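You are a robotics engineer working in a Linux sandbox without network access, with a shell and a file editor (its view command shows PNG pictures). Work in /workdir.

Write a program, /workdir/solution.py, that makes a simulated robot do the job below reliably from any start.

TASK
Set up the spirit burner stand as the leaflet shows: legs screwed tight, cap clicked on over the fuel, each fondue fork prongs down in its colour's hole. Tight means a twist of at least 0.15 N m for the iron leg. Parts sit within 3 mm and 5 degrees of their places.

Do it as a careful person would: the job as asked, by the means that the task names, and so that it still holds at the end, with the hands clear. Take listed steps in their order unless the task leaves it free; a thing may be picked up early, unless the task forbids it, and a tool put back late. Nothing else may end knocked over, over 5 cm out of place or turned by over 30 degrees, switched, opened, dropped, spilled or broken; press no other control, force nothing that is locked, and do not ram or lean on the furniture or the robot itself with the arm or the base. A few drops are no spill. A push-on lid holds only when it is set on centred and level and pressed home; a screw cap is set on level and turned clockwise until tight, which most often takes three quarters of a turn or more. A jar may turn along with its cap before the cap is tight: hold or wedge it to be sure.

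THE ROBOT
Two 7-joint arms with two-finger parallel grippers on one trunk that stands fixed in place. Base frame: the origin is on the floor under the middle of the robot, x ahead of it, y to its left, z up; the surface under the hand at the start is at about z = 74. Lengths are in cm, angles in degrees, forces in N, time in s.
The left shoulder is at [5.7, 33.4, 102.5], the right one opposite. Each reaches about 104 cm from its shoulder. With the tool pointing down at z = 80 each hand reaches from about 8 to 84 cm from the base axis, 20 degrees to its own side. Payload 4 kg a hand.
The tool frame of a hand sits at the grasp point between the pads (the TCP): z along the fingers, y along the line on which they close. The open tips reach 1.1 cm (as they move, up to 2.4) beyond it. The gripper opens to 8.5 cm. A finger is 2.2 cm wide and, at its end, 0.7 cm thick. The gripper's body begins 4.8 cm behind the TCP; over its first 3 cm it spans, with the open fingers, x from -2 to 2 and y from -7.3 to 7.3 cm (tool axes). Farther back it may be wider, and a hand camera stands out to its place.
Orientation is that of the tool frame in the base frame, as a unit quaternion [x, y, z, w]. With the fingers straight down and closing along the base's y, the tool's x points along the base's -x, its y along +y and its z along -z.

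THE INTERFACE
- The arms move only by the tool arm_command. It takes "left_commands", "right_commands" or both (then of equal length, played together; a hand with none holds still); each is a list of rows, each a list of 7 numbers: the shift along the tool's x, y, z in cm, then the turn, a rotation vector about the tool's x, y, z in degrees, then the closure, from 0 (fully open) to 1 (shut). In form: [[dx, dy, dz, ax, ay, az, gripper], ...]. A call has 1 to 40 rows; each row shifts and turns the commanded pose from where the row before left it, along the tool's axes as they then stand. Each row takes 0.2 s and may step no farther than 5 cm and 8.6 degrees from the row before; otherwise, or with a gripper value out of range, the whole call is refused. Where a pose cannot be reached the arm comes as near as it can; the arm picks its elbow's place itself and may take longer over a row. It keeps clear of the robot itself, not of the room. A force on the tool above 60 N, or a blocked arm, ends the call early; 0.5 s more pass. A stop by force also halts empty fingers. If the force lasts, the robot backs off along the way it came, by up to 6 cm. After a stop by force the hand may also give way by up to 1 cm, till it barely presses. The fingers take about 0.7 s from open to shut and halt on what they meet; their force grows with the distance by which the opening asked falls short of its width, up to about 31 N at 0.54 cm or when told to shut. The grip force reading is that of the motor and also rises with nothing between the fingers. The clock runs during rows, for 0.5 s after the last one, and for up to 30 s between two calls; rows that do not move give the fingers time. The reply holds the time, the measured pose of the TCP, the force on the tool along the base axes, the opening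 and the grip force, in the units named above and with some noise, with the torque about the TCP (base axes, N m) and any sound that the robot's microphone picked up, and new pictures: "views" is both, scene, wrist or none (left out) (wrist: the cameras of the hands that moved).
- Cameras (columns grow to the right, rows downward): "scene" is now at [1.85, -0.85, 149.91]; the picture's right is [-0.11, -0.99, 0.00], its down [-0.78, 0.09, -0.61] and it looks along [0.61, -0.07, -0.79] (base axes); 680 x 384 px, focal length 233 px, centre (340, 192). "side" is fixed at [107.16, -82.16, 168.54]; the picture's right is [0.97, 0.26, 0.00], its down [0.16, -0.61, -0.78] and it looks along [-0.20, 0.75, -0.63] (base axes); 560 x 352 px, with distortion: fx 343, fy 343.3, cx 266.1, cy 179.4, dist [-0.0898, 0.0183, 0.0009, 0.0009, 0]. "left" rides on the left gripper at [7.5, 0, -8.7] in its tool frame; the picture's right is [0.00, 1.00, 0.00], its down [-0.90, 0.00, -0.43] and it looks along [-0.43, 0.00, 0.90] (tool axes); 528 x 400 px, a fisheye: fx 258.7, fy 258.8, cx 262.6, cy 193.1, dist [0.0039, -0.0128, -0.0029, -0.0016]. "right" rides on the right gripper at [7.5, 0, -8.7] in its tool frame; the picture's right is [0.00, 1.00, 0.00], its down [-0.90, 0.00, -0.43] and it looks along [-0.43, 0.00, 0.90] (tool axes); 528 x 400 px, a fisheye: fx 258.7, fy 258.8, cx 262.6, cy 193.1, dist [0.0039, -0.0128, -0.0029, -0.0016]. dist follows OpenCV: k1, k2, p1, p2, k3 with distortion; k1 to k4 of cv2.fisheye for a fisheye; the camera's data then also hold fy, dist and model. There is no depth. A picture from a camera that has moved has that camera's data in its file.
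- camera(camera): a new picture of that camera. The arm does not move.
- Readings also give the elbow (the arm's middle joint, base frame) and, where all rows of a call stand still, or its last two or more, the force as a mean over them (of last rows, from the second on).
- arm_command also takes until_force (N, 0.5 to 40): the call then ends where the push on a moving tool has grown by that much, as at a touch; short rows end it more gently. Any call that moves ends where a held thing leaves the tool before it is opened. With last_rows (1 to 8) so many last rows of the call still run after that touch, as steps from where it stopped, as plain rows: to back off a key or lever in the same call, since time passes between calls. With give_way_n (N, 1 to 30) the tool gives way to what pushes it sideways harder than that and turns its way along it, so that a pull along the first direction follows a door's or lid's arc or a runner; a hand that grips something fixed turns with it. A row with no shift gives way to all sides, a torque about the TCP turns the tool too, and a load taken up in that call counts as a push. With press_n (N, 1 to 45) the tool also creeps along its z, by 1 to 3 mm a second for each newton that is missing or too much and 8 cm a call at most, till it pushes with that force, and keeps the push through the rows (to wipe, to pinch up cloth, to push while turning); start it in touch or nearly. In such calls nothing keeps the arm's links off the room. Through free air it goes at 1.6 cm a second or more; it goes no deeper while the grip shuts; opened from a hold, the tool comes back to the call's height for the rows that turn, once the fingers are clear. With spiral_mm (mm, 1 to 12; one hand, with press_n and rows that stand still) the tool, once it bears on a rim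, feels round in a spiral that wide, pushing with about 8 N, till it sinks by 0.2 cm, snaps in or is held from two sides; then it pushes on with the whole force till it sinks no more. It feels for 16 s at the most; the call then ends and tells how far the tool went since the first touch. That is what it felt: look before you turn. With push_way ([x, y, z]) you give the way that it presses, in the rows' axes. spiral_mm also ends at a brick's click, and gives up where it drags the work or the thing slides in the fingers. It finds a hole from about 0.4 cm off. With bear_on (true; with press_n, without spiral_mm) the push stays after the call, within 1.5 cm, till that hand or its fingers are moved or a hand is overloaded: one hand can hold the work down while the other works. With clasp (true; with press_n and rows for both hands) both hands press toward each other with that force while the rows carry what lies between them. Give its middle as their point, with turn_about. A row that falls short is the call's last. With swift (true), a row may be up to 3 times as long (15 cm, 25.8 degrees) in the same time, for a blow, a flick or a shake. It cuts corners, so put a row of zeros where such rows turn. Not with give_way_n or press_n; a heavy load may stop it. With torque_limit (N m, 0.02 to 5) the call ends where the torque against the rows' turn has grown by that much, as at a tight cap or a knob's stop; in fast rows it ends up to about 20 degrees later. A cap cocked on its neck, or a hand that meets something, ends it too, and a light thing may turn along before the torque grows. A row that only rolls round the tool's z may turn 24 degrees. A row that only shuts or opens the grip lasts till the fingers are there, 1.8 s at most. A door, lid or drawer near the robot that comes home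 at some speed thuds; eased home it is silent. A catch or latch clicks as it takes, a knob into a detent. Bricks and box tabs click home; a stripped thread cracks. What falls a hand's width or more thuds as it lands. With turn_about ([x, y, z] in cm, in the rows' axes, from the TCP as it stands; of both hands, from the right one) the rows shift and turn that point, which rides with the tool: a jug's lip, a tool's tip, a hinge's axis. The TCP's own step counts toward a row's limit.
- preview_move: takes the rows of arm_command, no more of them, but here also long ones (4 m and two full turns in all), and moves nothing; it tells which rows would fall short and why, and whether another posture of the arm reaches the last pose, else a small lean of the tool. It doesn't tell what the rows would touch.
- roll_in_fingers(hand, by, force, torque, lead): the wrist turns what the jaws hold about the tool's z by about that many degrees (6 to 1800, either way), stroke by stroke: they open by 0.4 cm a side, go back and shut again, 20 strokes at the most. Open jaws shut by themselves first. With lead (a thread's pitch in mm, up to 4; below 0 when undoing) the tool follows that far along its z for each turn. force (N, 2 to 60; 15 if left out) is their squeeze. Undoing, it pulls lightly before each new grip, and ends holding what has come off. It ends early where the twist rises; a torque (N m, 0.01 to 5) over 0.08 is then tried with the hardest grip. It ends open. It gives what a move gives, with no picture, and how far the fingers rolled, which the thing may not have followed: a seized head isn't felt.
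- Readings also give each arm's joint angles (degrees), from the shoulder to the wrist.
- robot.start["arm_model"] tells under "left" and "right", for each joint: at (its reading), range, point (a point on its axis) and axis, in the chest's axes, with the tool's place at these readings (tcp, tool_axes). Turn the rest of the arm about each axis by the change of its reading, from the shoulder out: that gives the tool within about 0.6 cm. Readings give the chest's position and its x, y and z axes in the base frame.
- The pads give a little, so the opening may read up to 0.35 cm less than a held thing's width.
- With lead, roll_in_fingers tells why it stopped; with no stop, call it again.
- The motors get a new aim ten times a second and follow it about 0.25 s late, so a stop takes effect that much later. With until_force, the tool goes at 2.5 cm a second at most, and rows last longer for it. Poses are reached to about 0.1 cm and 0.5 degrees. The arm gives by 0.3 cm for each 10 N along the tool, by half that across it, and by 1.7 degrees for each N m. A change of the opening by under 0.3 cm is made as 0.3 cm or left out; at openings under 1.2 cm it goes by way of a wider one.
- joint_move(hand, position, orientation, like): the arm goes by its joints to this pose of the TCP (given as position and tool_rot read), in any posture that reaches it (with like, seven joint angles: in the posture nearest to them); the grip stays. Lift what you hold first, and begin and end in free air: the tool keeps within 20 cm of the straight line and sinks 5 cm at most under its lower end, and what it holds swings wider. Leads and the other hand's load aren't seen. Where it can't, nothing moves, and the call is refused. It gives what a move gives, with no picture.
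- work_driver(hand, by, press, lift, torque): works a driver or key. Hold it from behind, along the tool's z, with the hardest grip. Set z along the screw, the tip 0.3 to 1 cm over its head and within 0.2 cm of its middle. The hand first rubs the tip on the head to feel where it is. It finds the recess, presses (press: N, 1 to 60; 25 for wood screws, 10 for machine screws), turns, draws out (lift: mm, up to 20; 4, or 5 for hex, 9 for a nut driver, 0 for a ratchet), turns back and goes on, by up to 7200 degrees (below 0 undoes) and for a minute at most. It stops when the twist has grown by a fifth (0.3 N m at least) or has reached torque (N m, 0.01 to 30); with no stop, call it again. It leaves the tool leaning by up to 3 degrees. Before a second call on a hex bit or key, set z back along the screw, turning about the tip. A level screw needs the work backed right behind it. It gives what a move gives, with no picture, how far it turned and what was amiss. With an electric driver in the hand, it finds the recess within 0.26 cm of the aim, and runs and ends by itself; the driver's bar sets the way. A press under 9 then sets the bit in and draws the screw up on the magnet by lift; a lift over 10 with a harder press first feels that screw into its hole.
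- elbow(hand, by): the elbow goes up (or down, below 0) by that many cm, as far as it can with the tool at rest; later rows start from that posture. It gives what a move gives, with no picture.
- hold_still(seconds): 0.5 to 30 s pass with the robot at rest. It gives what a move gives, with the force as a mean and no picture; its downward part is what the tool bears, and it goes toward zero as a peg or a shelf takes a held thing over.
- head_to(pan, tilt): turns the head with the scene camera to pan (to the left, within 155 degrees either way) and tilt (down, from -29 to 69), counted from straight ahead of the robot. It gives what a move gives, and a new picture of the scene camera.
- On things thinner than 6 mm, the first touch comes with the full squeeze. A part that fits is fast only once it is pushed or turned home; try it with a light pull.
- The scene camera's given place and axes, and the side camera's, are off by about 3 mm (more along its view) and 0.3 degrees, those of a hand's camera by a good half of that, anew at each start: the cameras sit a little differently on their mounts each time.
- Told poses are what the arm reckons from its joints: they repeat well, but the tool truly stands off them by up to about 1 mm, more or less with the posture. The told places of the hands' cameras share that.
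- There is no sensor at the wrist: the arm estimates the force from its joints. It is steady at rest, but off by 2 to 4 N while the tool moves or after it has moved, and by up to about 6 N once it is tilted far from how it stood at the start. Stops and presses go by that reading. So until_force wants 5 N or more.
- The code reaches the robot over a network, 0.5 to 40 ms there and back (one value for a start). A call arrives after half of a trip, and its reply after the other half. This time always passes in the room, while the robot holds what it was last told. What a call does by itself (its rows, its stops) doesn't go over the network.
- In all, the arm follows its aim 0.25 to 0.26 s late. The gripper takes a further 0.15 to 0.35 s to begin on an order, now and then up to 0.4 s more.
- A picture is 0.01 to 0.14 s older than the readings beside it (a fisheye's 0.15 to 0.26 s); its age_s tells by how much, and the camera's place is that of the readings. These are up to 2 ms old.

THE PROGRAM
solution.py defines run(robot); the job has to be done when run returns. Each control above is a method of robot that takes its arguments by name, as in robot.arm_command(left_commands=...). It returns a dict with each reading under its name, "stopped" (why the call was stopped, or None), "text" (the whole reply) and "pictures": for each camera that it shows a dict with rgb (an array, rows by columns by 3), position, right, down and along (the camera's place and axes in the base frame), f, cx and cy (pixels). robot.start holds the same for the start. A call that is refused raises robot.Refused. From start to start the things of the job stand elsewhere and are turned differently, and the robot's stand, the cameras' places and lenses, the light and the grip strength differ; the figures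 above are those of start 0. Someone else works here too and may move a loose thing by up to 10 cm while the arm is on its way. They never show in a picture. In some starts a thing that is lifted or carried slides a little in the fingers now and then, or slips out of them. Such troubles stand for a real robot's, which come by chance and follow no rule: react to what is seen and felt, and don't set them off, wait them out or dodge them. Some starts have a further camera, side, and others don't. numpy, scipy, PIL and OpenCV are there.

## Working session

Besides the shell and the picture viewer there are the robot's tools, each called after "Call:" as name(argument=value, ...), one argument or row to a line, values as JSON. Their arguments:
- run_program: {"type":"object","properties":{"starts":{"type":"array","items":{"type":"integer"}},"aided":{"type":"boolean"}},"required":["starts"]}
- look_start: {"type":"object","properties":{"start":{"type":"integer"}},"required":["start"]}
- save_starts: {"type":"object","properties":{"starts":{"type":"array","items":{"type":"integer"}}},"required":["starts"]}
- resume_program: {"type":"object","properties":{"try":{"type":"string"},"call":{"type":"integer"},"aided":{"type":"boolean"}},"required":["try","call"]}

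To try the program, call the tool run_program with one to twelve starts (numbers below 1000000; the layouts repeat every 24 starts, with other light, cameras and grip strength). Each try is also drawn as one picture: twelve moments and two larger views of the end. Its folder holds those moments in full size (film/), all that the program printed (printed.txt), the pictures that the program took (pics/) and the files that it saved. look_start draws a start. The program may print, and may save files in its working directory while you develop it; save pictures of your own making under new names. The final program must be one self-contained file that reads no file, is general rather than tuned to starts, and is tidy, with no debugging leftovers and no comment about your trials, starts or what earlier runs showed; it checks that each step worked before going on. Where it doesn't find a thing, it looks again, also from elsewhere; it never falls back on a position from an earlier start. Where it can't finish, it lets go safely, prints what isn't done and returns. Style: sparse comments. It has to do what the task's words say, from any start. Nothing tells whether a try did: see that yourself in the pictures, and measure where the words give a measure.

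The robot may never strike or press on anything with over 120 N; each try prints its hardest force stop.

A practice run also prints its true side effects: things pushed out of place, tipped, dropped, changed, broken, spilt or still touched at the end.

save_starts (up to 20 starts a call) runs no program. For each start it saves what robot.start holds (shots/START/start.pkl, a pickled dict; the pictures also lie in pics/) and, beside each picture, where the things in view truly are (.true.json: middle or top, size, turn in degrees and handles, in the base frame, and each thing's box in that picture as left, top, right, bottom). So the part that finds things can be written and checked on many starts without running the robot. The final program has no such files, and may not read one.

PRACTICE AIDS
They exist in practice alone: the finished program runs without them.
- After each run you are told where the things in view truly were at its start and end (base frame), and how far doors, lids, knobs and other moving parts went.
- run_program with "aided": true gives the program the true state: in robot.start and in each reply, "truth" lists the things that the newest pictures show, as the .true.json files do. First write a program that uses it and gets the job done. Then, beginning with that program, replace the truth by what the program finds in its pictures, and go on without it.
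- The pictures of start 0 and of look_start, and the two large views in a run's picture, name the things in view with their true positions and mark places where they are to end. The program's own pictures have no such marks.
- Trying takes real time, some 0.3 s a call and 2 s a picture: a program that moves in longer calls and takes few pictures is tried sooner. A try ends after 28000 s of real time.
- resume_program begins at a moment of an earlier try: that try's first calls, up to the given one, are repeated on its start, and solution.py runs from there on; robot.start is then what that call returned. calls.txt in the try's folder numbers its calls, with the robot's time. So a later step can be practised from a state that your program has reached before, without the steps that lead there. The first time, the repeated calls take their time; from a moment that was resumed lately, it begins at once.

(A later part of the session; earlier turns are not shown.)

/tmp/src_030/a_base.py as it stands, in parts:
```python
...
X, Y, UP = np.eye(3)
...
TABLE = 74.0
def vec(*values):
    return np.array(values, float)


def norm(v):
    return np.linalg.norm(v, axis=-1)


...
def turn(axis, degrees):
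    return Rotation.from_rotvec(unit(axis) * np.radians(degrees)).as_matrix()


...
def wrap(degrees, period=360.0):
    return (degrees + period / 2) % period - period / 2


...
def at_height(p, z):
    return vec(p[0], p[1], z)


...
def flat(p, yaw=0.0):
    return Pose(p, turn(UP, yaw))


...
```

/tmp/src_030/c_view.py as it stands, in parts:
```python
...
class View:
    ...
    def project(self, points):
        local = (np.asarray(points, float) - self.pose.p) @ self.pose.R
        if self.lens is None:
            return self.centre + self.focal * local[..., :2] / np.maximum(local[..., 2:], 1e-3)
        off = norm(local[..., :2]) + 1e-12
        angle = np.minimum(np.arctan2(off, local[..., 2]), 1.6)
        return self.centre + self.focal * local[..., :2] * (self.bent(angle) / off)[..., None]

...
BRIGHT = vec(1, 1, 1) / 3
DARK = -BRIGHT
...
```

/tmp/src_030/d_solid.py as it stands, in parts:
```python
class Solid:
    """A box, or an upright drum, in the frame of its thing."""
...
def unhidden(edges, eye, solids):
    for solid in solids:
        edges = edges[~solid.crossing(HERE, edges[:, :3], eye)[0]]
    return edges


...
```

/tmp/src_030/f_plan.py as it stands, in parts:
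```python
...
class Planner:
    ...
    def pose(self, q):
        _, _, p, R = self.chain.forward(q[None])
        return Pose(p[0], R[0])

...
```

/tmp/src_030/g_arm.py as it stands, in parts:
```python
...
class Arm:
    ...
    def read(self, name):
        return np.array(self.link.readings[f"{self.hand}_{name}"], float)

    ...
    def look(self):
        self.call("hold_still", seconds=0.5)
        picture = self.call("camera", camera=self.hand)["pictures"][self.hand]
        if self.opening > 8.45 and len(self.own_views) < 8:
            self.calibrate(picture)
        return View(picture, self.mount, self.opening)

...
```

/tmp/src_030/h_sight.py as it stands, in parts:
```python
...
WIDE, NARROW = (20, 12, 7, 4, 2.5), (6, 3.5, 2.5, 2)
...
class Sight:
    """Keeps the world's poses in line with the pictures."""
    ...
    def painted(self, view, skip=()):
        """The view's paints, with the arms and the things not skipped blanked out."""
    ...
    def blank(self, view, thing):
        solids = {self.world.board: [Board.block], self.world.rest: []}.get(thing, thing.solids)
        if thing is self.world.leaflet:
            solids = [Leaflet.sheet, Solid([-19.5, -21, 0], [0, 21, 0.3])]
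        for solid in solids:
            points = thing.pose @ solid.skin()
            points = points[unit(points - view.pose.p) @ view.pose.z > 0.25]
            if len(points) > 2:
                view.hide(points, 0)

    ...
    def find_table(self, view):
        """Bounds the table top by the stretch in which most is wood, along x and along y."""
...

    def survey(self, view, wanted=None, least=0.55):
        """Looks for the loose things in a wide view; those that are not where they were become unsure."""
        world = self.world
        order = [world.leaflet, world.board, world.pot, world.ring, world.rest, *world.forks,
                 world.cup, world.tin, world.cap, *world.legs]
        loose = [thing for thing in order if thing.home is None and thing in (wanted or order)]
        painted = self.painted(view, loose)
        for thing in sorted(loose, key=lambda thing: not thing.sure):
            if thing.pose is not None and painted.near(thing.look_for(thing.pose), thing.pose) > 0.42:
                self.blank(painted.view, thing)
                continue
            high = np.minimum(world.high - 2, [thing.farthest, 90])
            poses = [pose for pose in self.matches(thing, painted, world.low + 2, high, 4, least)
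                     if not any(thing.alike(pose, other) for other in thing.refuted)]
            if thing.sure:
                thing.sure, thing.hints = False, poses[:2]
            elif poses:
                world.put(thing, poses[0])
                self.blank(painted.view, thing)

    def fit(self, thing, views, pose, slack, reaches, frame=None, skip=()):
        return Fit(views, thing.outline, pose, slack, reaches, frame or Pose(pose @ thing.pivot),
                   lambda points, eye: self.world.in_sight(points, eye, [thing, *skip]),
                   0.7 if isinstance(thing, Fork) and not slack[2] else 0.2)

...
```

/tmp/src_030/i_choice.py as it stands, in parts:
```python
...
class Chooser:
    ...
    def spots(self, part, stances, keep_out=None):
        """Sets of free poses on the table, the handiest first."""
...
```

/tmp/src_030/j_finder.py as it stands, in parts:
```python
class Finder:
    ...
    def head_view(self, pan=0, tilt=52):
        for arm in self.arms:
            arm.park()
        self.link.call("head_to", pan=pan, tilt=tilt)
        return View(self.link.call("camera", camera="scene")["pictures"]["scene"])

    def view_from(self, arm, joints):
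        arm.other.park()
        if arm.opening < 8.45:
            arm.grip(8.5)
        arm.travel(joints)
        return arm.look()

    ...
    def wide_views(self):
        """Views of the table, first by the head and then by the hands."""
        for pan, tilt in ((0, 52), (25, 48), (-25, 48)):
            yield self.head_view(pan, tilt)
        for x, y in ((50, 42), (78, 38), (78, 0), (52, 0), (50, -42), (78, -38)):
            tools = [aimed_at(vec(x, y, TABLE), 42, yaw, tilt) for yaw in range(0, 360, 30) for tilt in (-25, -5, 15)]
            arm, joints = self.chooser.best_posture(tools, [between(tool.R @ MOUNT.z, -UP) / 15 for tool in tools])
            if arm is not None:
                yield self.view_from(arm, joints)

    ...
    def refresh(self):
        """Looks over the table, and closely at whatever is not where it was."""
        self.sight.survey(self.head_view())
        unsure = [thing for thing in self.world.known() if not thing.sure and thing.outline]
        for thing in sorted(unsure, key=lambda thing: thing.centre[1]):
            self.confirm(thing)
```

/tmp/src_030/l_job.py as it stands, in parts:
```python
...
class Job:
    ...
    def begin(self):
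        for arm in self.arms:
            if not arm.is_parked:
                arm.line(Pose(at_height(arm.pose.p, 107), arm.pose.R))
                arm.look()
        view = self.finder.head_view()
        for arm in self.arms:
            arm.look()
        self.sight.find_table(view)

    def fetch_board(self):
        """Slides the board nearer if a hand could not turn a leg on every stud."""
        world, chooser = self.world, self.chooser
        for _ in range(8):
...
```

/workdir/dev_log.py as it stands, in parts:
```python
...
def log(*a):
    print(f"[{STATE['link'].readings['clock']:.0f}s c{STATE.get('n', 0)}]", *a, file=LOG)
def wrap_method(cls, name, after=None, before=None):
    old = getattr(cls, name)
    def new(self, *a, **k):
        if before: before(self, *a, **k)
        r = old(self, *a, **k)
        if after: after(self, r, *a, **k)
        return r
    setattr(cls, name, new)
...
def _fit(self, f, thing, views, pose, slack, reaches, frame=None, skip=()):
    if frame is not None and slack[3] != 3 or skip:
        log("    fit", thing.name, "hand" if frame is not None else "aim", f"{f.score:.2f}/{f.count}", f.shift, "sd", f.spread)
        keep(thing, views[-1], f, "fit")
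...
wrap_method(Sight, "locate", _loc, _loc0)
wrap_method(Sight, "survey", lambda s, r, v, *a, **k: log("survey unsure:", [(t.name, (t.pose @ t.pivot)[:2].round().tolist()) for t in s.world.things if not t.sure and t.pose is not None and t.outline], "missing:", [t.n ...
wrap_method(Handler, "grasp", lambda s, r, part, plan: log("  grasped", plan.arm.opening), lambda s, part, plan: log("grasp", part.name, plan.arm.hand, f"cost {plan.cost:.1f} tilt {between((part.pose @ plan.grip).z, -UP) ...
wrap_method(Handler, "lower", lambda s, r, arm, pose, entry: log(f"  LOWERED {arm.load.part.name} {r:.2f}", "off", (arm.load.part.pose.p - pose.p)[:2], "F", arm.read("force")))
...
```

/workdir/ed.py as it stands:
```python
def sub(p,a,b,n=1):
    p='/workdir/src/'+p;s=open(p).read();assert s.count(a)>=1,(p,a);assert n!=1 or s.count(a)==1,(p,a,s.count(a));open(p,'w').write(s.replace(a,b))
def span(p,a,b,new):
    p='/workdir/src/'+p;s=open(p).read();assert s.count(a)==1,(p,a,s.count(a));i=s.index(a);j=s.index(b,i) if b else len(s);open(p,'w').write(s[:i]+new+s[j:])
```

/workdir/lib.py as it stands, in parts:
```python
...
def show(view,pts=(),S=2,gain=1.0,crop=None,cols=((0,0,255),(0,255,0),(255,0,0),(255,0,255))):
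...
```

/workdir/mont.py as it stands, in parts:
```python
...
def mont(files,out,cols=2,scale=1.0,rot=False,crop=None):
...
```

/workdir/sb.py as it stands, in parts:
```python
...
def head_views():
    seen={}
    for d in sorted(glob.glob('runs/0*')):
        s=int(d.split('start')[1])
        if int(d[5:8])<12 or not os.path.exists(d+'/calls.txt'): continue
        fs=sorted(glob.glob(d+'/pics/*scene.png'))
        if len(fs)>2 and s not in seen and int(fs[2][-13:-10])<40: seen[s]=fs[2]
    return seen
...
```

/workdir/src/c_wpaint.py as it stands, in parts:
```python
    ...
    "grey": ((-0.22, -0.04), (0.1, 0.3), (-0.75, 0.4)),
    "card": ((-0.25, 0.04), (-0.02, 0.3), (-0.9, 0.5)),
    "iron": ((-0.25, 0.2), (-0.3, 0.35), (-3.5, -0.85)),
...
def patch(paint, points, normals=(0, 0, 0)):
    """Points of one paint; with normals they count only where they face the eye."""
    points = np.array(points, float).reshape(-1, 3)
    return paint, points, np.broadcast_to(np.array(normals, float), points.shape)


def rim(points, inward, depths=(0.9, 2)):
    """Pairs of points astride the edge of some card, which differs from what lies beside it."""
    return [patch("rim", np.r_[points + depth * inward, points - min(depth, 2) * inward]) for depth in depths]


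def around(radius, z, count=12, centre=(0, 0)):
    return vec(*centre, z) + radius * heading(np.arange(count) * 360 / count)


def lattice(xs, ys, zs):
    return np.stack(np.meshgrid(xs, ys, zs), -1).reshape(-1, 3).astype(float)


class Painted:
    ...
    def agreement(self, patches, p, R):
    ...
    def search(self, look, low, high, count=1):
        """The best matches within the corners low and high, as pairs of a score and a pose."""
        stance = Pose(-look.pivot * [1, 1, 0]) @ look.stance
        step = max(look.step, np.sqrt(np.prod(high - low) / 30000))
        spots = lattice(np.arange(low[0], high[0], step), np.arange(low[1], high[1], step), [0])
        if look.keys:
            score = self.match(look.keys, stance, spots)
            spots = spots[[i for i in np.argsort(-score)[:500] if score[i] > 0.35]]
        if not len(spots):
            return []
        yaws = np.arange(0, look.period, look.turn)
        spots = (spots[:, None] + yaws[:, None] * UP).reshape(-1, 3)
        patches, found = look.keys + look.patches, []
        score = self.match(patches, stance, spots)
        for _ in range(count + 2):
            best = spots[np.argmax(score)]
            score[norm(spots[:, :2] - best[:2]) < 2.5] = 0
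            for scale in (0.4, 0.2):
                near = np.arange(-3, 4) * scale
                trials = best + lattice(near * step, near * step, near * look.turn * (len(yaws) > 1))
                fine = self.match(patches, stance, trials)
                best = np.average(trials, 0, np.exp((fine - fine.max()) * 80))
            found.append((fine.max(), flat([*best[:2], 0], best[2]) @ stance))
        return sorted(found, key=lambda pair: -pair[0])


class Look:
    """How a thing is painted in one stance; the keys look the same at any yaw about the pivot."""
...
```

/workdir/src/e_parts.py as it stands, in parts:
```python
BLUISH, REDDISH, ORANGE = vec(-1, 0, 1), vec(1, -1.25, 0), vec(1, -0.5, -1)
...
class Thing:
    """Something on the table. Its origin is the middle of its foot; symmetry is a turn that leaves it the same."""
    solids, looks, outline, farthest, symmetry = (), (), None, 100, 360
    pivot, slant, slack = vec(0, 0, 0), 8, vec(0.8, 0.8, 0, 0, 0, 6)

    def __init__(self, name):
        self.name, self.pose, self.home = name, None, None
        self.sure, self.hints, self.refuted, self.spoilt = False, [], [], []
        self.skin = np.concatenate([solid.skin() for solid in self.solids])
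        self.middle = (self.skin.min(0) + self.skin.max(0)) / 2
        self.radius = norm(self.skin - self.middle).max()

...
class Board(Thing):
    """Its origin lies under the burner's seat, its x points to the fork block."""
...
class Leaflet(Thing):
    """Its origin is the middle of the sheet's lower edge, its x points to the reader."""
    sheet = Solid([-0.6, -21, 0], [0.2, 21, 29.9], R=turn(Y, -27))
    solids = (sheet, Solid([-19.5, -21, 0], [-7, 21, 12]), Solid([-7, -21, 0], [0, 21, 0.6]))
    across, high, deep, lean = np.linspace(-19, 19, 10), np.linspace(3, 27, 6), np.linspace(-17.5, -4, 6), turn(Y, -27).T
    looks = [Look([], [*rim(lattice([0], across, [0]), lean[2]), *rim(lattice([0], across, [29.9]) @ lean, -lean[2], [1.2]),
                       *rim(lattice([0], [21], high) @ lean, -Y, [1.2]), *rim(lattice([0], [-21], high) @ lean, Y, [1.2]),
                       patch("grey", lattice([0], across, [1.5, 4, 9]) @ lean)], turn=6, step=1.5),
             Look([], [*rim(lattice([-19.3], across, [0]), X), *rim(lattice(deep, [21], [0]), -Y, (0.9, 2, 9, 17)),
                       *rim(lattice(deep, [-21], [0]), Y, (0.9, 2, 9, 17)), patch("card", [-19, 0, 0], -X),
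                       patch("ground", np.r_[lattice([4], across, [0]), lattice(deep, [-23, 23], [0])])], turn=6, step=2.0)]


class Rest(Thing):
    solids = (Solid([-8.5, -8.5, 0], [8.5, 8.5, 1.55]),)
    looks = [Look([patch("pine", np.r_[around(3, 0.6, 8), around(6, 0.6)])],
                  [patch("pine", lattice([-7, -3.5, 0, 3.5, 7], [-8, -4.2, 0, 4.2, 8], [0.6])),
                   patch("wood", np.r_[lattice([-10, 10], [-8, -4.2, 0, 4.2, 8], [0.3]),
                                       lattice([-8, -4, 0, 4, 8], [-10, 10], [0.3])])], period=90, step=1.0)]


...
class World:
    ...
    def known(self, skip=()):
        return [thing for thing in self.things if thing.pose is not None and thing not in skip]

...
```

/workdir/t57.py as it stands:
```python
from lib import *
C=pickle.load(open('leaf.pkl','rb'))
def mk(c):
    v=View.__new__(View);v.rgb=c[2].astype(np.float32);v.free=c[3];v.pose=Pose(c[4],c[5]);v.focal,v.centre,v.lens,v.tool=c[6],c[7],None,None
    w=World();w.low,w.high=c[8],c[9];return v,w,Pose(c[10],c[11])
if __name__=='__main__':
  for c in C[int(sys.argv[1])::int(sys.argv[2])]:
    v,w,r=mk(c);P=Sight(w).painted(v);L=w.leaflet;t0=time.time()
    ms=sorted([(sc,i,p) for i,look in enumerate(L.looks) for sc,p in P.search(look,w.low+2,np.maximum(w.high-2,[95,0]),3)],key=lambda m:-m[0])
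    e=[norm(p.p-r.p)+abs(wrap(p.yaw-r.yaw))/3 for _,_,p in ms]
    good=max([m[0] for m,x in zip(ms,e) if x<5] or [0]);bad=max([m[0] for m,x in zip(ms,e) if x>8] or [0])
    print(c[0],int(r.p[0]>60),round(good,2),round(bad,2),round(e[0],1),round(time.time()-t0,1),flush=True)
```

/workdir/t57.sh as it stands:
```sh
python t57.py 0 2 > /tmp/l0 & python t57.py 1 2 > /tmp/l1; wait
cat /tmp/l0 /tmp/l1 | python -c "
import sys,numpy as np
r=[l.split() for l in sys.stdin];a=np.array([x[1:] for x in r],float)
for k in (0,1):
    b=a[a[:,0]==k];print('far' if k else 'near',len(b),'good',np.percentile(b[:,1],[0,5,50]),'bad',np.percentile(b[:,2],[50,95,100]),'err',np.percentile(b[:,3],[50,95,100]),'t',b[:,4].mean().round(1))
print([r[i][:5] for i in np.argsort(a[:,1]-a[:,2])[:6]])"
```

View /workdir/v/a.png

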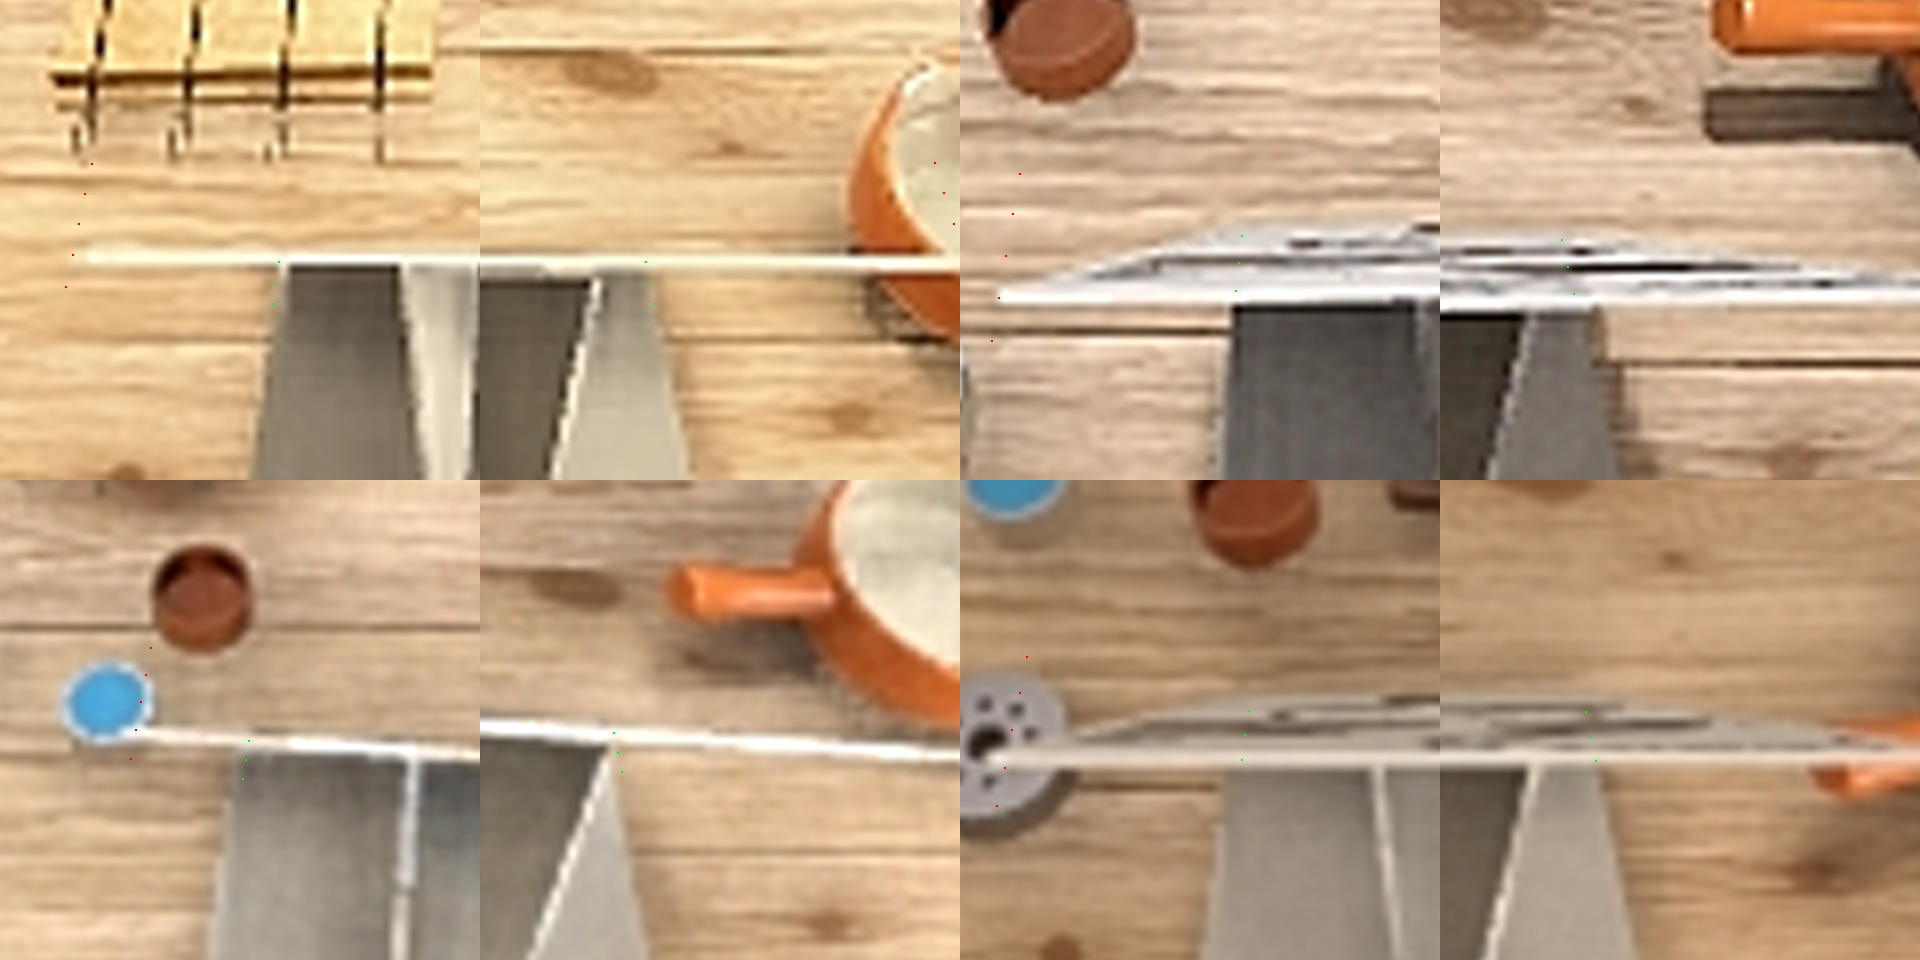

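```bash
cd /workdir; cat > /tmp/e1.py <<'E'
from ed import *
span('e_parts.py','    sheet = Solid([-0.6','\n\nclass Rest','''    lean = turn(Y, -30)
    sheet, foot = Solid([-0.2, -21, 0], [0.15, 21, 30.5], R=lean), Solid([-19.3, -21, 0], [0, 21, 0.3])
    solids = (sheet, foot, Solid([-19.3, -21, 0], [-7, 21, 12]))
    pivot, slack = vec(-5, 0, 0), vec(2, 2, 0, 0, 0, 6)
    across, high, deep = np.linspace(-18, 18, 7), np.linspace(3, 27, 6), np.linspace(-17, -4, 5)
    looks = [Look([], [rim(lattice([0], across, [0]), lean @ UP), rim(lattice([0], across, [30.5]) @ lean.T, lean @ -UP),
                       rim(lattice([0], [21], high) @ lean.T, -Y), rim(lattice([0], [-21], high) @ lean.T, Y),
                       patch("grey", lattice([0], across, [2, 5, 10]) @ lean.T)], turn=8, step=2.0),
             Look([], [rim(lattice([-19.3], across, [0]), X), rim(lattice(deep, [21], [0]), -Y), rim(lattice(deep, [-21], [0]), Y),
                       rim(lattice(deep, [21], [0]), -Y, 14), rim(lattice(deep, [-21], [0]), Y, 14), patch("card", [-19, 0, 0], -X),
                       patch("ground", np.r_[lattice([4], across, [0]), lattice(deep, [-23, 23], [0])])], turn=8, step=2.0)]

    def outline(self, eye):
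        return np.r_[self.sheet.outline(eye, (BRIGHT, BLUISH), 1.5), unhidden(self.foot.outline(eye, (DARK, BLUISH), 1), eye, [self.sheet])]
''')
span('c_wpaint.py','def rim(','\n\ndef around','''def rim(points, inward, depth=2):
    """Pairs of points astride the edge of some card, which differs from what lies beside it."""
    return patch("rim", np.r_[points + depth * inward, points - 2 * inward])
''')
sub('c_wpaint.py','score[norm(spots[:, :2] - best[:2]) < 2.5] = 0','score[norm(spots[:, :2] - best[:2]) < 2.5 * max(1, look.step)] = 0')
E
PYTHONPATH=. python /tmp/e1.py; python - <<'E'
s=open('/workdir/t57.py').read()
i=s.index("    ms=sorted");j=s.index("    e=[norm")
s=s[:i]+"""    ms=[m for look in L.looks for m in P.search(look,w.low+2,np.maximum(w.high-2,[95,0]),3)]
    fs=[Sight(w).fit(L,[v],p,L.slack,WIDE[1:]) for _,p in ms]
    print('#',c[0],[(round(float(m[0]),2),round(float(f.score),2),int(norm(f.pose.p-r.p)+abs(wrap(f.pose.yaw-r.yaw))/3)) for m,f in zip(ms,fs)],file=open('/tmp/lall','a'))
    ms=sorted([(f.score,0,f.pose) for f in fs],key=lambda m:-m[0])
"""+s[j:]
open('/workdir/t57.py','w').write(s)
E
rm -f /tmp/lall; time bash t57.sh
```

```text
near 91 good [0.    0.695 0.89 ] bad [0.44 0.55 0.62] err [ 0.5   1.05 97.8 ] t 2.3
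far 62 good [0.67 0.74 0.83] bad [0.435 0.629 0.82 ] err [1.15  2.195 8.3  ] t 2.2
[['s1021', '0', '0', '0.52', '97.8'], ['s1101', '1', '0.78', '0.82', '8.3'], ['s1027', '0', '0.43', '0.46', '78.9'], ['s31', '0', '0.44', '0.46', '80.5'], ['s1097', '0', '0.35', '0.32', '3.9'], ['h16', '1', '0.71', '0.59', '0.9']]
real	2m55.751s
user	5m13.207s
sys	0m26.043s
```

```bash
cd /workdir; grep -E "# (s1021|s1101|s1027|s31|s1097|h16|h112|h97) " /tmp/lall; cat > t58.py <<'E'
from t57 import *
ims=[]
for c in C:
    if c[0] not in sys.argv[1:]: continue
    v,w,r=mk(c);P=Sight(w).painted(v);L=w.leaflet
    f=Sight(w).fit(L,[v],r,L.slack,WIDE[1:]);E=f.pose@f.edges[:,:3]
    print(c[0],round(f.score,2),f.count,f.shift,np.array([P.agreement([q],r.p[None],r.R[None])[0] for q in L.looks[int(r.p[0]<60)].patches]).round(2))
    v.rgb=v.rgb*(.6+.4*P.view.free[...,None])
    ims.append(show(v,[E[~f.found],E[f.found]],3,crop=(v.project(r@[-9.5,0,8]),110)))
mont(ims,'v/a.png',3)
E
python t58.py s1021 s1101 s1027 s31 s1097 h16
```

```text
# h97 [(0.76, 0.34, 78), (0.6, 0.2, 60), (0.56, 0.23, 65), (0.55, 0.28, 62), (0.54, 0.25, 36), (0.98, 0.85, 0), (0.93, 0.84, 0), (0.91, 0.47, 1), (0.83, 0.28, 70), (0.79, 0.27, 64)]
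# h112 [(0.85, 0.74, 0), (0.74, 0.5, 55), (0.69, 0.29, 28), (0.66, 0.33, 13), (0.66, 0.27, 19), (0.86, 0.35, 77), (0.82, 0.3, 72), (0.81, 0.19, 80), (0.79, 0.2, 96), (0.74, 0.27, 114)]
# h16 [(0.98, 0.71, 0), (0.75, 0.31, 28), (0.75, 0.29, 6), (0.72, 0.59, 17), (0.7, 0.28, 12), (0.84, 0.36, 78), (0.82, 0.4, 74), (0.79, 0.27, 72), (0.76, 0.2, 71), (0.76, 0.43, 112)]
# s31 [(0.79, 0.36, 77), (0.75, 0.46, 80), (0.68, 0.33, 80), (0.67, 0.19, 62), (0.62, 0.22, 78), (0.98, 0.44, 0), (0.98, 0.44, 0), (0.95, 0.43, 0), (0.83, 0.22, 21), (0.81, 0.36, 15)]
# s1021 [(0.57, 0.52, 97), (0.57, 0.41, 35), (0.51, 0.19, 56), (0.51, 0.26, 72), (0.49, 0.12, 35), (0.87, 0.31, 52), (0.8, 0.33, 43), (0.78, 0.35, 81), (0.75, 0.33, 70), (0.72, 0.14, 80)]
# s1027 [(0.78, 0.43, 80), (0.73, 0.46, 78), (0.68, 0.38, 77), (0.67, 0.33, 75), (0.66, 0.25, 55), (0.95, 0.43, 0), (0.85, 0.36, 42), (0.84, 0.16, 74), (0.82, 0.19, 26), (0.8, 0.31, 70)]
# s1097 [(0.68, 0.23, 84), (0.65, 0.24, 81), (0.63, 0.3, 67), (0.61, 0.23, 62), (0.6, 0.2, 81), (0.81, 0.17, 19), (0.81, 0.35, 3), (0.81, 0.32, 43), (0.8, 0.25, 51), (0.79, 0.23, 63)]
# s1101 [(0.87, 0.78, 2), (0.76, 0.24, 30), (0.76, 0.31, 9), (0.72, 0.36, 30), (0.68, 0.82, 8), (0.79, 0.49, 120), (0.77, 0.34, 121), (0.74, 0.34, 100), (0.71, 0.25, 59), (0.71, 0.36, 94)]
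h16 0.71 102 [-0.611 -0.058 -0.     0.    -0.    -0.865] [0.7  0.99 0.99 0.5  0.68]
s31 0.44 187 [ 0.647 -0.049  0.    -0.    -0.     0.213] [0.99 0.99 0.99 0.99 0.99 0.92 0.99]
s1021 0.89 226 [ 0.126 -0.233  0.    -0.     0.     0.283] [0.86 0.75 0.9  0.49 0.5  0.62 0.94]
s1027 0.78 226 [ 0.065 -0.175 -0.     0.     0.    -1.083] [0.99 0.99 0.99 0.81 0.68 0.89 0.98]
s1097 0.87 187 [ 0.296 -0.034  0.    -0.     0.    -0.023] [0.99 0.99 0.99 0.79 0.34 0.92 0.84]
s1101 0.78 102 [ 2.135 -0.208  0.    -0.    -0.     0.111] [0.99 0.99 0.85 0.5  0.86]
```

View /workdir/v/a.png

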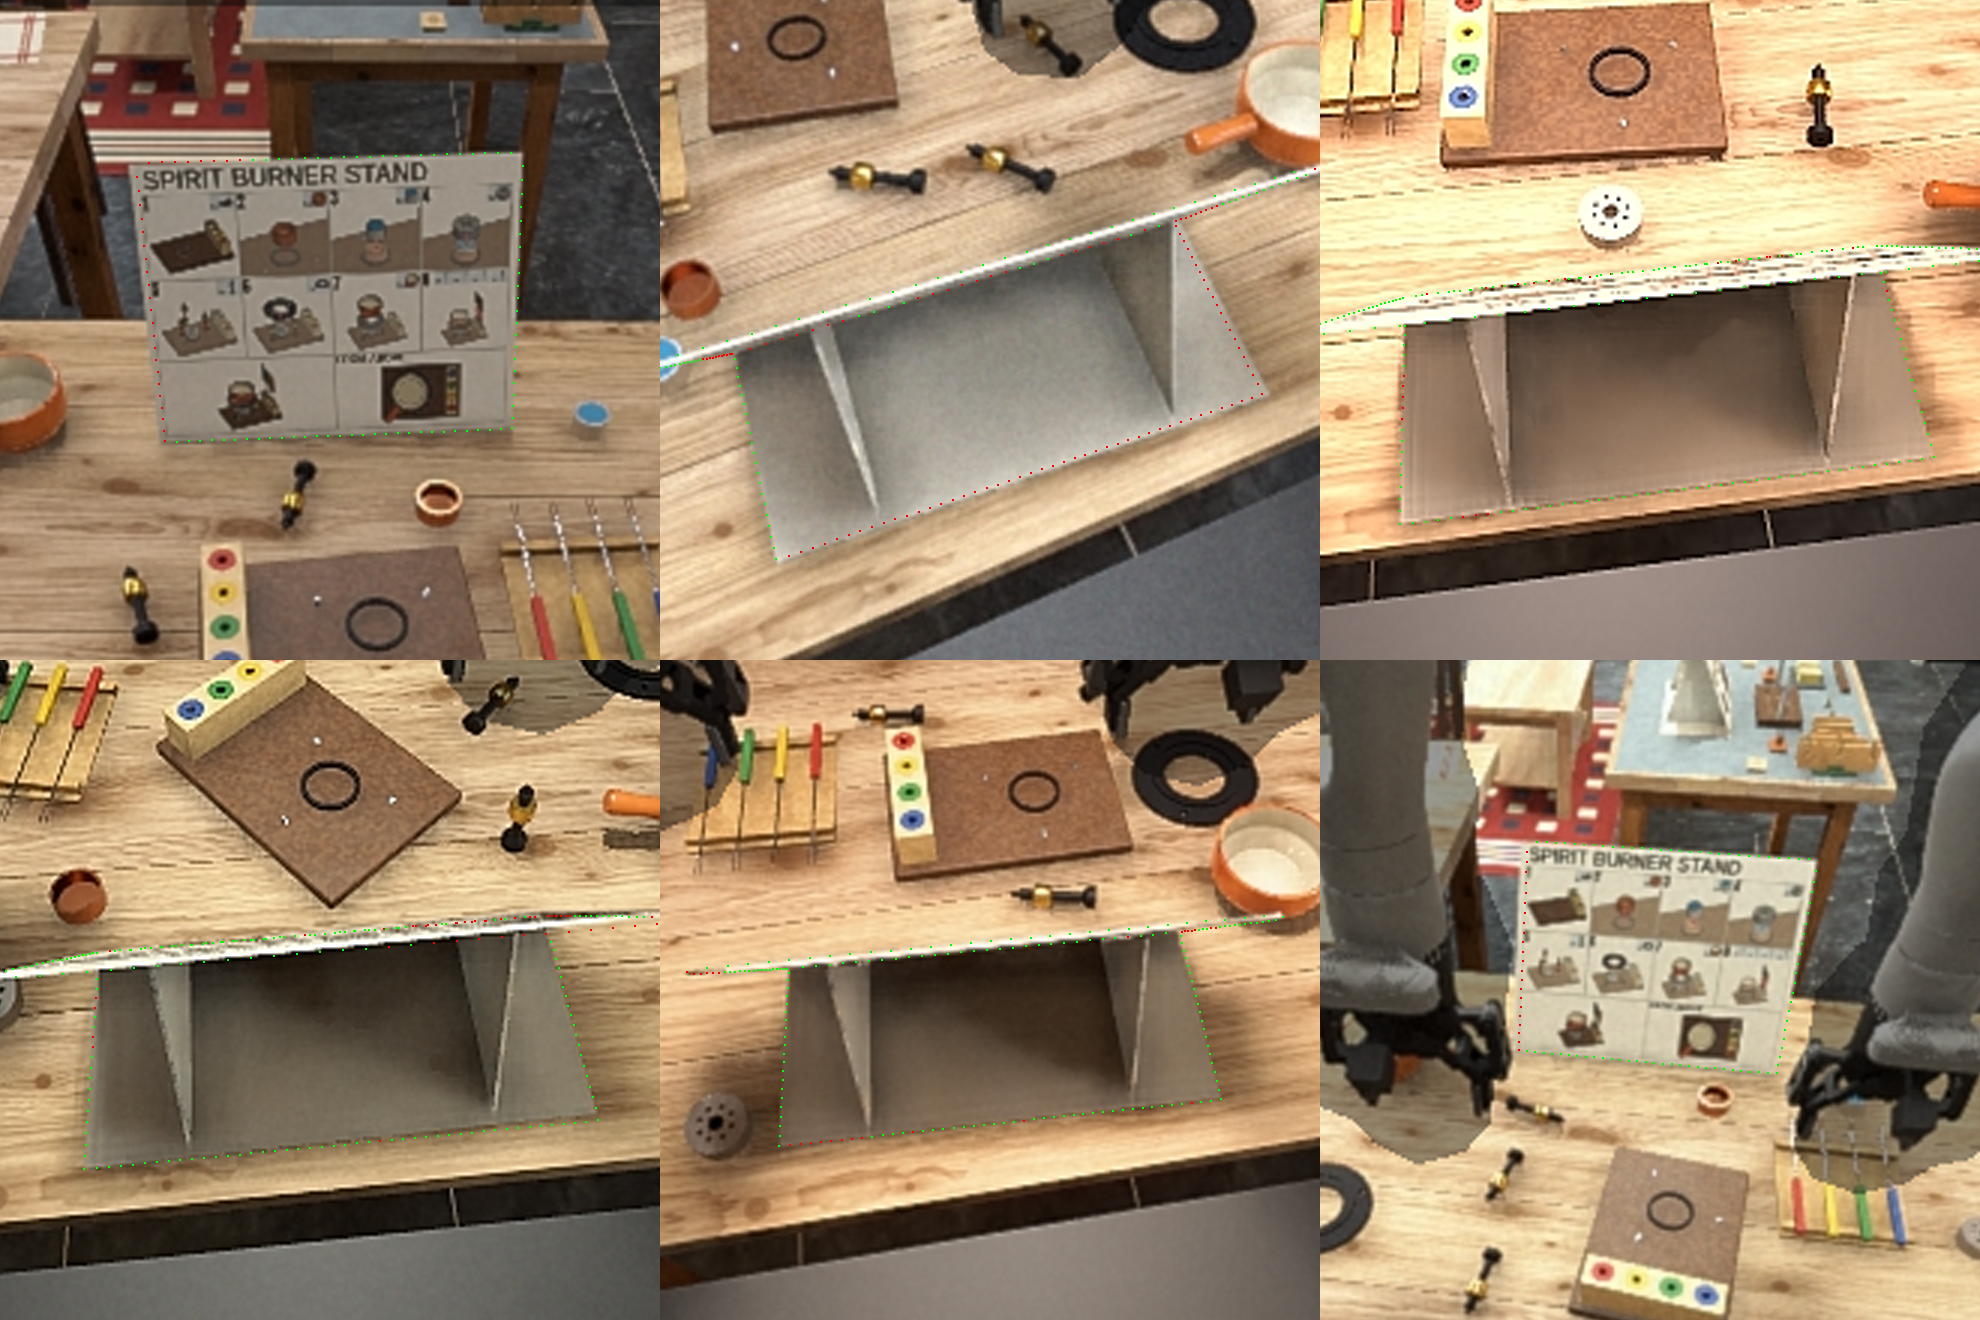

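```bash
cd /workdir; cat > /tmp/e1.py <<'E'
from ed import *
sub('e_parts.py','vec(2, 2, 0, 0, 0, 6)','vec(2, 2, 0.5, 0.5, 0.5, 6)')
sub('e_parts.py','''patch("ground", np.r_[lattice([4], across, [0]), lattice(deep, [-23, 23], [0])])], turn=8''','''*(patch("ground", lattice(np.linspace(-18, 6, 7), [side], [0])) for side in (-24, 24))], turn=8''')
sub('c_wpaint.py','''"card": ((-0.25, 0.04), (-0.02, 0.3), (-0.9, 0.5))''','''"card": ((-0.2, 0.1), (-0.06, 0.22), (-1.2, 0.5))''')
E
PYTHONPATH=. python /tmp/e1.py; sed -i 's/\[95,0\]),3)\]/[95,0]),6)]/; s/sorted(\[(f.score,0,f.pose) for f in fs\]/sorted([(f.score*m[0],0,f.pose) for m,f in zip(ms,fs)]/' t57.py; rm -f /tmp/lall; time bash t57.sh
```

```text
near 91 good [0.51 0.56 0.81] bad [0.34 0.45 0.49] err [0.6 1.3 1.9] t 2.5
far 62 good [0.66   0.7105 0.835 ] bad [0.36   0.4895 0.53  ] err [1.5   2.395 2.8  ] t 2.4
[['s12', '0', '0.58', '0.41', '1.1'], ['s61', '0', '0.56', '0.34', '0.9'], ['s1053', '1', '0.75', '0.52', '0.9'], ['s1105', '0', '0.51', '0.28', '0.7'], ['s1113', '0', '0.63', '0.39', '1.3'], ['s1093', '0', '0.56', '0.32', '0.5']]
real	3m10.031s
user	5m35.030s
sys	0m26.419s
```

```bash
cd /workdir; cat > /tmp/e1.py <<'E'
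from ed import *
sub('e_parts.py','''    solids, looks, outline, farthest, symmetry = (), (), None, 100, 360
''','''    solids, looks, symmetry = (), (), 360
''')
sub('h_sight.py','''        solids = {self.world.board: [Board.block], self.world.rest: []}.get(thing, thing.solids)
        if thing is self.world.leaflet:
            solids = [Leaflet.sheet, Solid([-19.5, -21, 0], [0, 21, 0.3])]
        for solid in solids:
''','''        world = self.world
        for solid in {world.board: [Board.block], world.leaflet: [Leaflet.sheet, Leaflet.foot], world.rest: []}.get(thing, thing.solids):
''')
sub('h_sight.py','''    def survey(self''','''    def find_leaflet(self, view):
        """Places the leaflet by its paints and its edges together; tells whether it shows plainly."""
        world, leaflet = self.world, self.world.leaflet
        painted = self.painted(view, world.things)

        def rated(start):
            fit = self.fit(leaflet, [view], start, leaflet.slack, WIDE[1:])
            paints = max(painted.agreement(look.patches, fit.pose.p[None], fit.pose.R[None])[0] for look in leaflet.looks)
            return fit.score * paints, flat(at_height(fit.pose.p, TABLE), fit.pose.yaw)

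        found = [rated(leaflet.pose)] if leaflet.pose else []
        if not found or found[0][0] < 0.55:
            found += [rated(pose) for look in leaflet.looks for _, pose in painted.search(look, world.low, world.high + 5 * X[:2], 6)]
        score, leaflet.pose = max(found, key=lambda pair: pair[0])
        return score > 0.55

    def survey(self''')
sub('h_sight.py','''        order = [world.leaflet, world.board, world.pot, world.ring, world.rest, *world.forks,
                 world.cup, world.tin, world.cap, *world.legs]
''','''        order = [world.board, world.pot, world.ring, world.rest, *world.forks, world.cup, world.tin, world.cap, *world.legs]
''')
sub('h_sight.py','[thing.farthest, 90]','[100, 90]')
sub('j_finder.py','''        self.sight.survey(self.head_view())
        unsure = [thing for thing in self.world.known() if not thing.sure and thing.outline]
''','''        view = self.head_view()
        self.sight.find_leaflet(view)
        self.sight.survey(view)
        unsure = [thing for thing in self.world.known([self.world.leaflet, self.world.rest]) if not thing.sure]
''')
sub('j_finder.py','''        for pan, tilt in ((0, 52), (25, 48), (-25, 48)):
            yield self.head_view(pan, tilt)
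''','''        yield from self.head_views()
''')
sub('j_finder.py','''    def view_from(self''','''    def head_views(self):
        return (self.head_view(pan, tilt) for pan, tilt in ((0, 52), (25, 48), (-25, 48)))

    def view_from(self''')
sub('l_job.py','''        self.sight.find_table(view)
''','''        self.sight.find_table(view)
        for view in self.finder.head_views():
            if self.sight.find_leaflet(view):
                break
''')
E
PYTHONPATH=. python /tmp/e1.py; sed -i 's/t.pose is not None and t.outline\]/t.pose is not None and isinstance(t, (Part, Board))]/' dev_log.py; cat >> /tmp/dl <<'E'
E
python - <<'E'
s=open('/workdir/dev_log.py').read()
s=s.replace('wrap_method(Handler, "grasp"','wrap_method(Sight, "find_leaflet", lambda s, r, v: log("leaflet", r, s.world.leaflet.pose.p[:2], round(s.world.leaflet.pose.yaw)))\nwrap_method(Handler, "grasp"',1)
s=s.replace('if frame is not None and slack[3] != 3 or skip:','if frame is not None and slack[3] != 3 or skip:')
open('/workdir/dev_log.py','w').write(s)
E
awk '/^\[6[6-9][0-9]s|^\[[78][0-9][0-9]s|^\[9[0-5][0-9]s/' runs/030_start101/log.txt | grep -v "aim" | sed 's/ sd .*//' | cut -c1-170
```

```text
[693s c418]   stopped roll_in_fingers the twist at the wrist rose to the torque asked for
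[693s c418]   roll [68.11, -1.9, 83.12] ['fingers rolled: 425.0', 'strokes: 5', 'stopped: the twist at the wrist rose to the torque asked for']
[697s c422]   locate leg 1 True 0.54/109 at [68.08 -1.8  80.7 ] by [-0.   0.1  0. ] 0.0deg
[697s c422] DONE leg 1 [0.  6.4 2. ] 180.0 lean 0.0
[708s c428] survey unsure: [] missing: []
[708s c428] grasp leg 2 right cost 6.7 tilt 35 to [ 52. -24.  74.]
[720s c434]   locate leg 2 True 0.85/81 at [ 54.85 -30.38  75.25] by [ 0.04 -0.03 -0.  ] 0.1deg
[723s c437]   locate leg 2 False 0.88/26 at [ 54.92 -30.35  75.25] by [ 0.07  0.03 -0.  ] 1.2deg
[723s c437] !! 723 s: the leg 2 is not where it was
[735s c444] survey unsure: [('leg 2', [55.0, -30.0])] missing: []
[743s c449]   locate leg 2 True 0.79/146 at [ 54.8  -30.38  75.25] by [-0.05  0.    0.  ] 0.1deg
[743s c449] grasp leg 2 right cost 6.5 tilt 35 to [ 52. -24.  74.]
[760s c455]   locate leg 2 True 0.97/143 at [ 54.92 -30.42  75.25] by [ 0.12 -0.04 -0.  ] 0.1deg
[763s c458]   locate leg 2 True 0.98/143 at [ 54.9  -30.4   75.25] by [-0.02  0.02  0.  ] 0.0deg
[766s c461]   locate leg 2 True 0.82/139 at [ 54.91 -30.42  75.25] by [ 0.01 -0.02  0.  ] 0.0deg
[771s c466]   grasped 2.55
[774s c469]     fit leg 2 hand 0.82/125 [ 0.    0.02 -0.03 -0.    0.01  0.14]
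[774s c469]     fit leg 2 hand 0.89/123 [-0.02  0.01  0.07  0.    2.25  0.34]
[782s c474]     fit leg 2 hand 0.93/125 [-0.   -0.01  0.   -0.07  0.    0.  ]
[789s c480]   LOWERED leg 2 -0.05 off [-0.02  0.02] F [-3.1  0.8 -2.6]
[793s c484]   locate leg 2 True 0.91/143 at [ 51.93 -23.89  78.7 ] by [-0.07  0.11 -0.  ] 0.0deg
[793s c484] grasp leg 2 right cost 2.8 tilt 0 to [57.3   0.68 76.  ]
[800s c490]   locate leg 2 True 0.77/107 at [ 52.01 -24.01  78.7 ] by [ 0.08 -0.12 -0.  ] 0.0deg
[803s c493]   locate leg 2 True 0.82/114 at [ 51.95 -23.99  78.7 ] by [-0.06  0.02  0.  ] 0.0deg
[806s c496]   locate leg 2 True 0.85/123 at [ 51.96 -23.97  78.7 ] by [0.01 0.02 0.  ] 0.0deg
[811s c501]   grasped 2.6
[812s c502]   stopped arm_command stopped in row 5 (right hand): the held thing left the tool; the commanded pose is now the measured one
[814s c504]     fit leg 2 hand 0.32/62 [ 0.    0.01  0.01 -0.01  0.01 -0.  ]
[814s c504]     fit leg 2 hand 0.29/62 [-0.01  0.01 -0.02 -0.04  0.61  0.  ]
[814s c504]     fit leg 2 hand 0.31/62 [-0.03  0.01 -0.8  -0.06  0.65  0.  ]
[814s c504]     fit leg 2 hand 0.88/77 [ 0.13 -0.03  1.75  0.37  0.76  0.  ]
[814s c504] !! 814 s: the leg 2 has slid too far to be screwed in
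[819s c508]     fit leg 2 hand 0.96/77 [ 0.   -0.   -0.01  0.03  0.    0.  ]
[826s c514]   LOWERED leg 2 -0.04 off [0.01 0.01] F [-0.3 -0.4 -0.4]
[829s c518]   locate leg 2 True 0.84/105 at [ 52.03 -17.93  78.7 ] by [ 0.03  0.07 -0.  ] 0.0deg
[841s c522] survey unsure: [] missing: []
[841s c522] grasp leg 2 right cost 2.8 tilt 0 to [57.3   0.68 76.  ]
[849s c527]   locate leg 2 True 0.76/105 at [ 51.93 -17.91  78.7 ] by [-0.1   0.02 -0.  ] 0.0deg
[852s c530]   locate leg 2 True 0.78/115 at [ 51.94 -17.88  78.7 ] by [0.01 0.02 0.  ] 0.0deg
[855s c533]   locate leg 2 True 0.83/126 at [ 51.96 -17.9   78.7 ] by [ 0.02 -0.02  0.  ] 0.0deg
[860s c538]   grasped 2.6
[862s c539]   stopped arm_command stopped in row 5 (right hand): the held thing left the tool; the commanded pose is now the measured one
[863s c541]     fit leg 2 hand 0.10/62 [-0.   -0.   -0.01  0.   -0.   -0.  ]
[863s c541]     fit leg 2 hand 0.44/48 [-0.02  0.11 -0.21 -0.2  -3.62 -0.01]
[863s c541]     fit leg 2 hand 0.39/77 [ 0.03  0.12  1.11 -0.35  4.27  0.02]
[863s c541]     fit leg 2 hand 0.36/77 [-0.01  0.12  0.29 -0.38  4.17  0.02]
[863s c541]     fit leg 2 hand 0.39/46 [ 0.02  0.1   0.46 -0.17 -4.23 -0.01]
[863s c541]     fit leg 2 hand 0.59/27 [ -0.04   0.    -0.57  -0.01 -11.5   -0.  ]
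[863s c541] !! 863 s: the leg 2 has slid too far to be screwed in
[868s c545]     fit leg 2 hand 0.33/24 [-0.   -0.   -0.03  0.   -0.01  0.  ]
[868s c545]     fit leg 2 hand 0.69/29 [ 0.01 -0.03  0.03  0.06 -1.54  0.  ]
[868s c545]     fit leg 2 hand 0.68/28 [-0.03 -0.03 -0.67  0.08 -1.11  0.  ]
[868s c545]     fit leg 2 hand 0.62/21 [ 0.01 -0.04  0.29  0.08 -7.21  0.01]
[868s c545]     fit leg 2 hand 0.71/28 [ 0.05 -0.04  0.68  0.01 -2.17  0.  ]
[868s c545]     fit leg 2 hand 0.74/19 [ 0.06 -0.04  0.48 -0.03  6.36  0.  ]
[870s c546]   LOWERED leg 2 4.08 off [0.2  0.02] F [ 1.6 -1.  -2.3]
[874s c549] !! the leg 2 met something on the way down
[879s c553] survey unsure: [('leg 2', [52.0, -18.0])] missing: []
[887s c558]   locate leg 2 True 1.00/116 at [ 50.47 -17.01  78.7 ] by [-1.57  0.92 -4.08] 120.1deg
[887s c558] grasp leg 2 right cost 2.5 tilt 0 to [57.3   0.68 76.  ]
[892s c562]   locate leg 2 True 0.93/107 at [ 50.47 -17.04  78.7 ] by [ 0.   -0.03 -0.  ] 0.0deg
[896s c565]   locate leg 2 True 0.94/115 at [ 50.5  -17.07  78.7 ] by [ 0.02 -0.03  0.  ] 0.0deg
[899s c568]   locate leg 2 True 0.94/125 at [ 50.5  -17.08  78.7 ] by [ 0.   -0.02  0.  ] 0.0deg
[904s c573]   grasped 2.6
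[906s c576]     fit leg 2 hand 0.83/100 [ 0.   -0.01 -0.02  0.13  0.03  0.  ]
[906s c576]     fit leg 2 hand 0.97/100 [ 0.09 -0.01 -0.11  0.19  0.37  0.  ]
[910s c580]     fit leg 2 hand 0.80/100 [ 0.    0.   -0.01 -0.03  0.03  0.  ]
[910s c580]     fit leg 2 hand 0.79/100 [ 0.05  0.   -0.06 -0.07 -0.    0.  ]
[914s c583]     fit leg 2 hand 0.90/100 [ 0.   -0.    0.   -0.02  0.02  0.  ]
[920s c589]   LOWERED leg 2 0.53 off [-0.03 -0.02] F [-1.5 -0.5  0.3]
```

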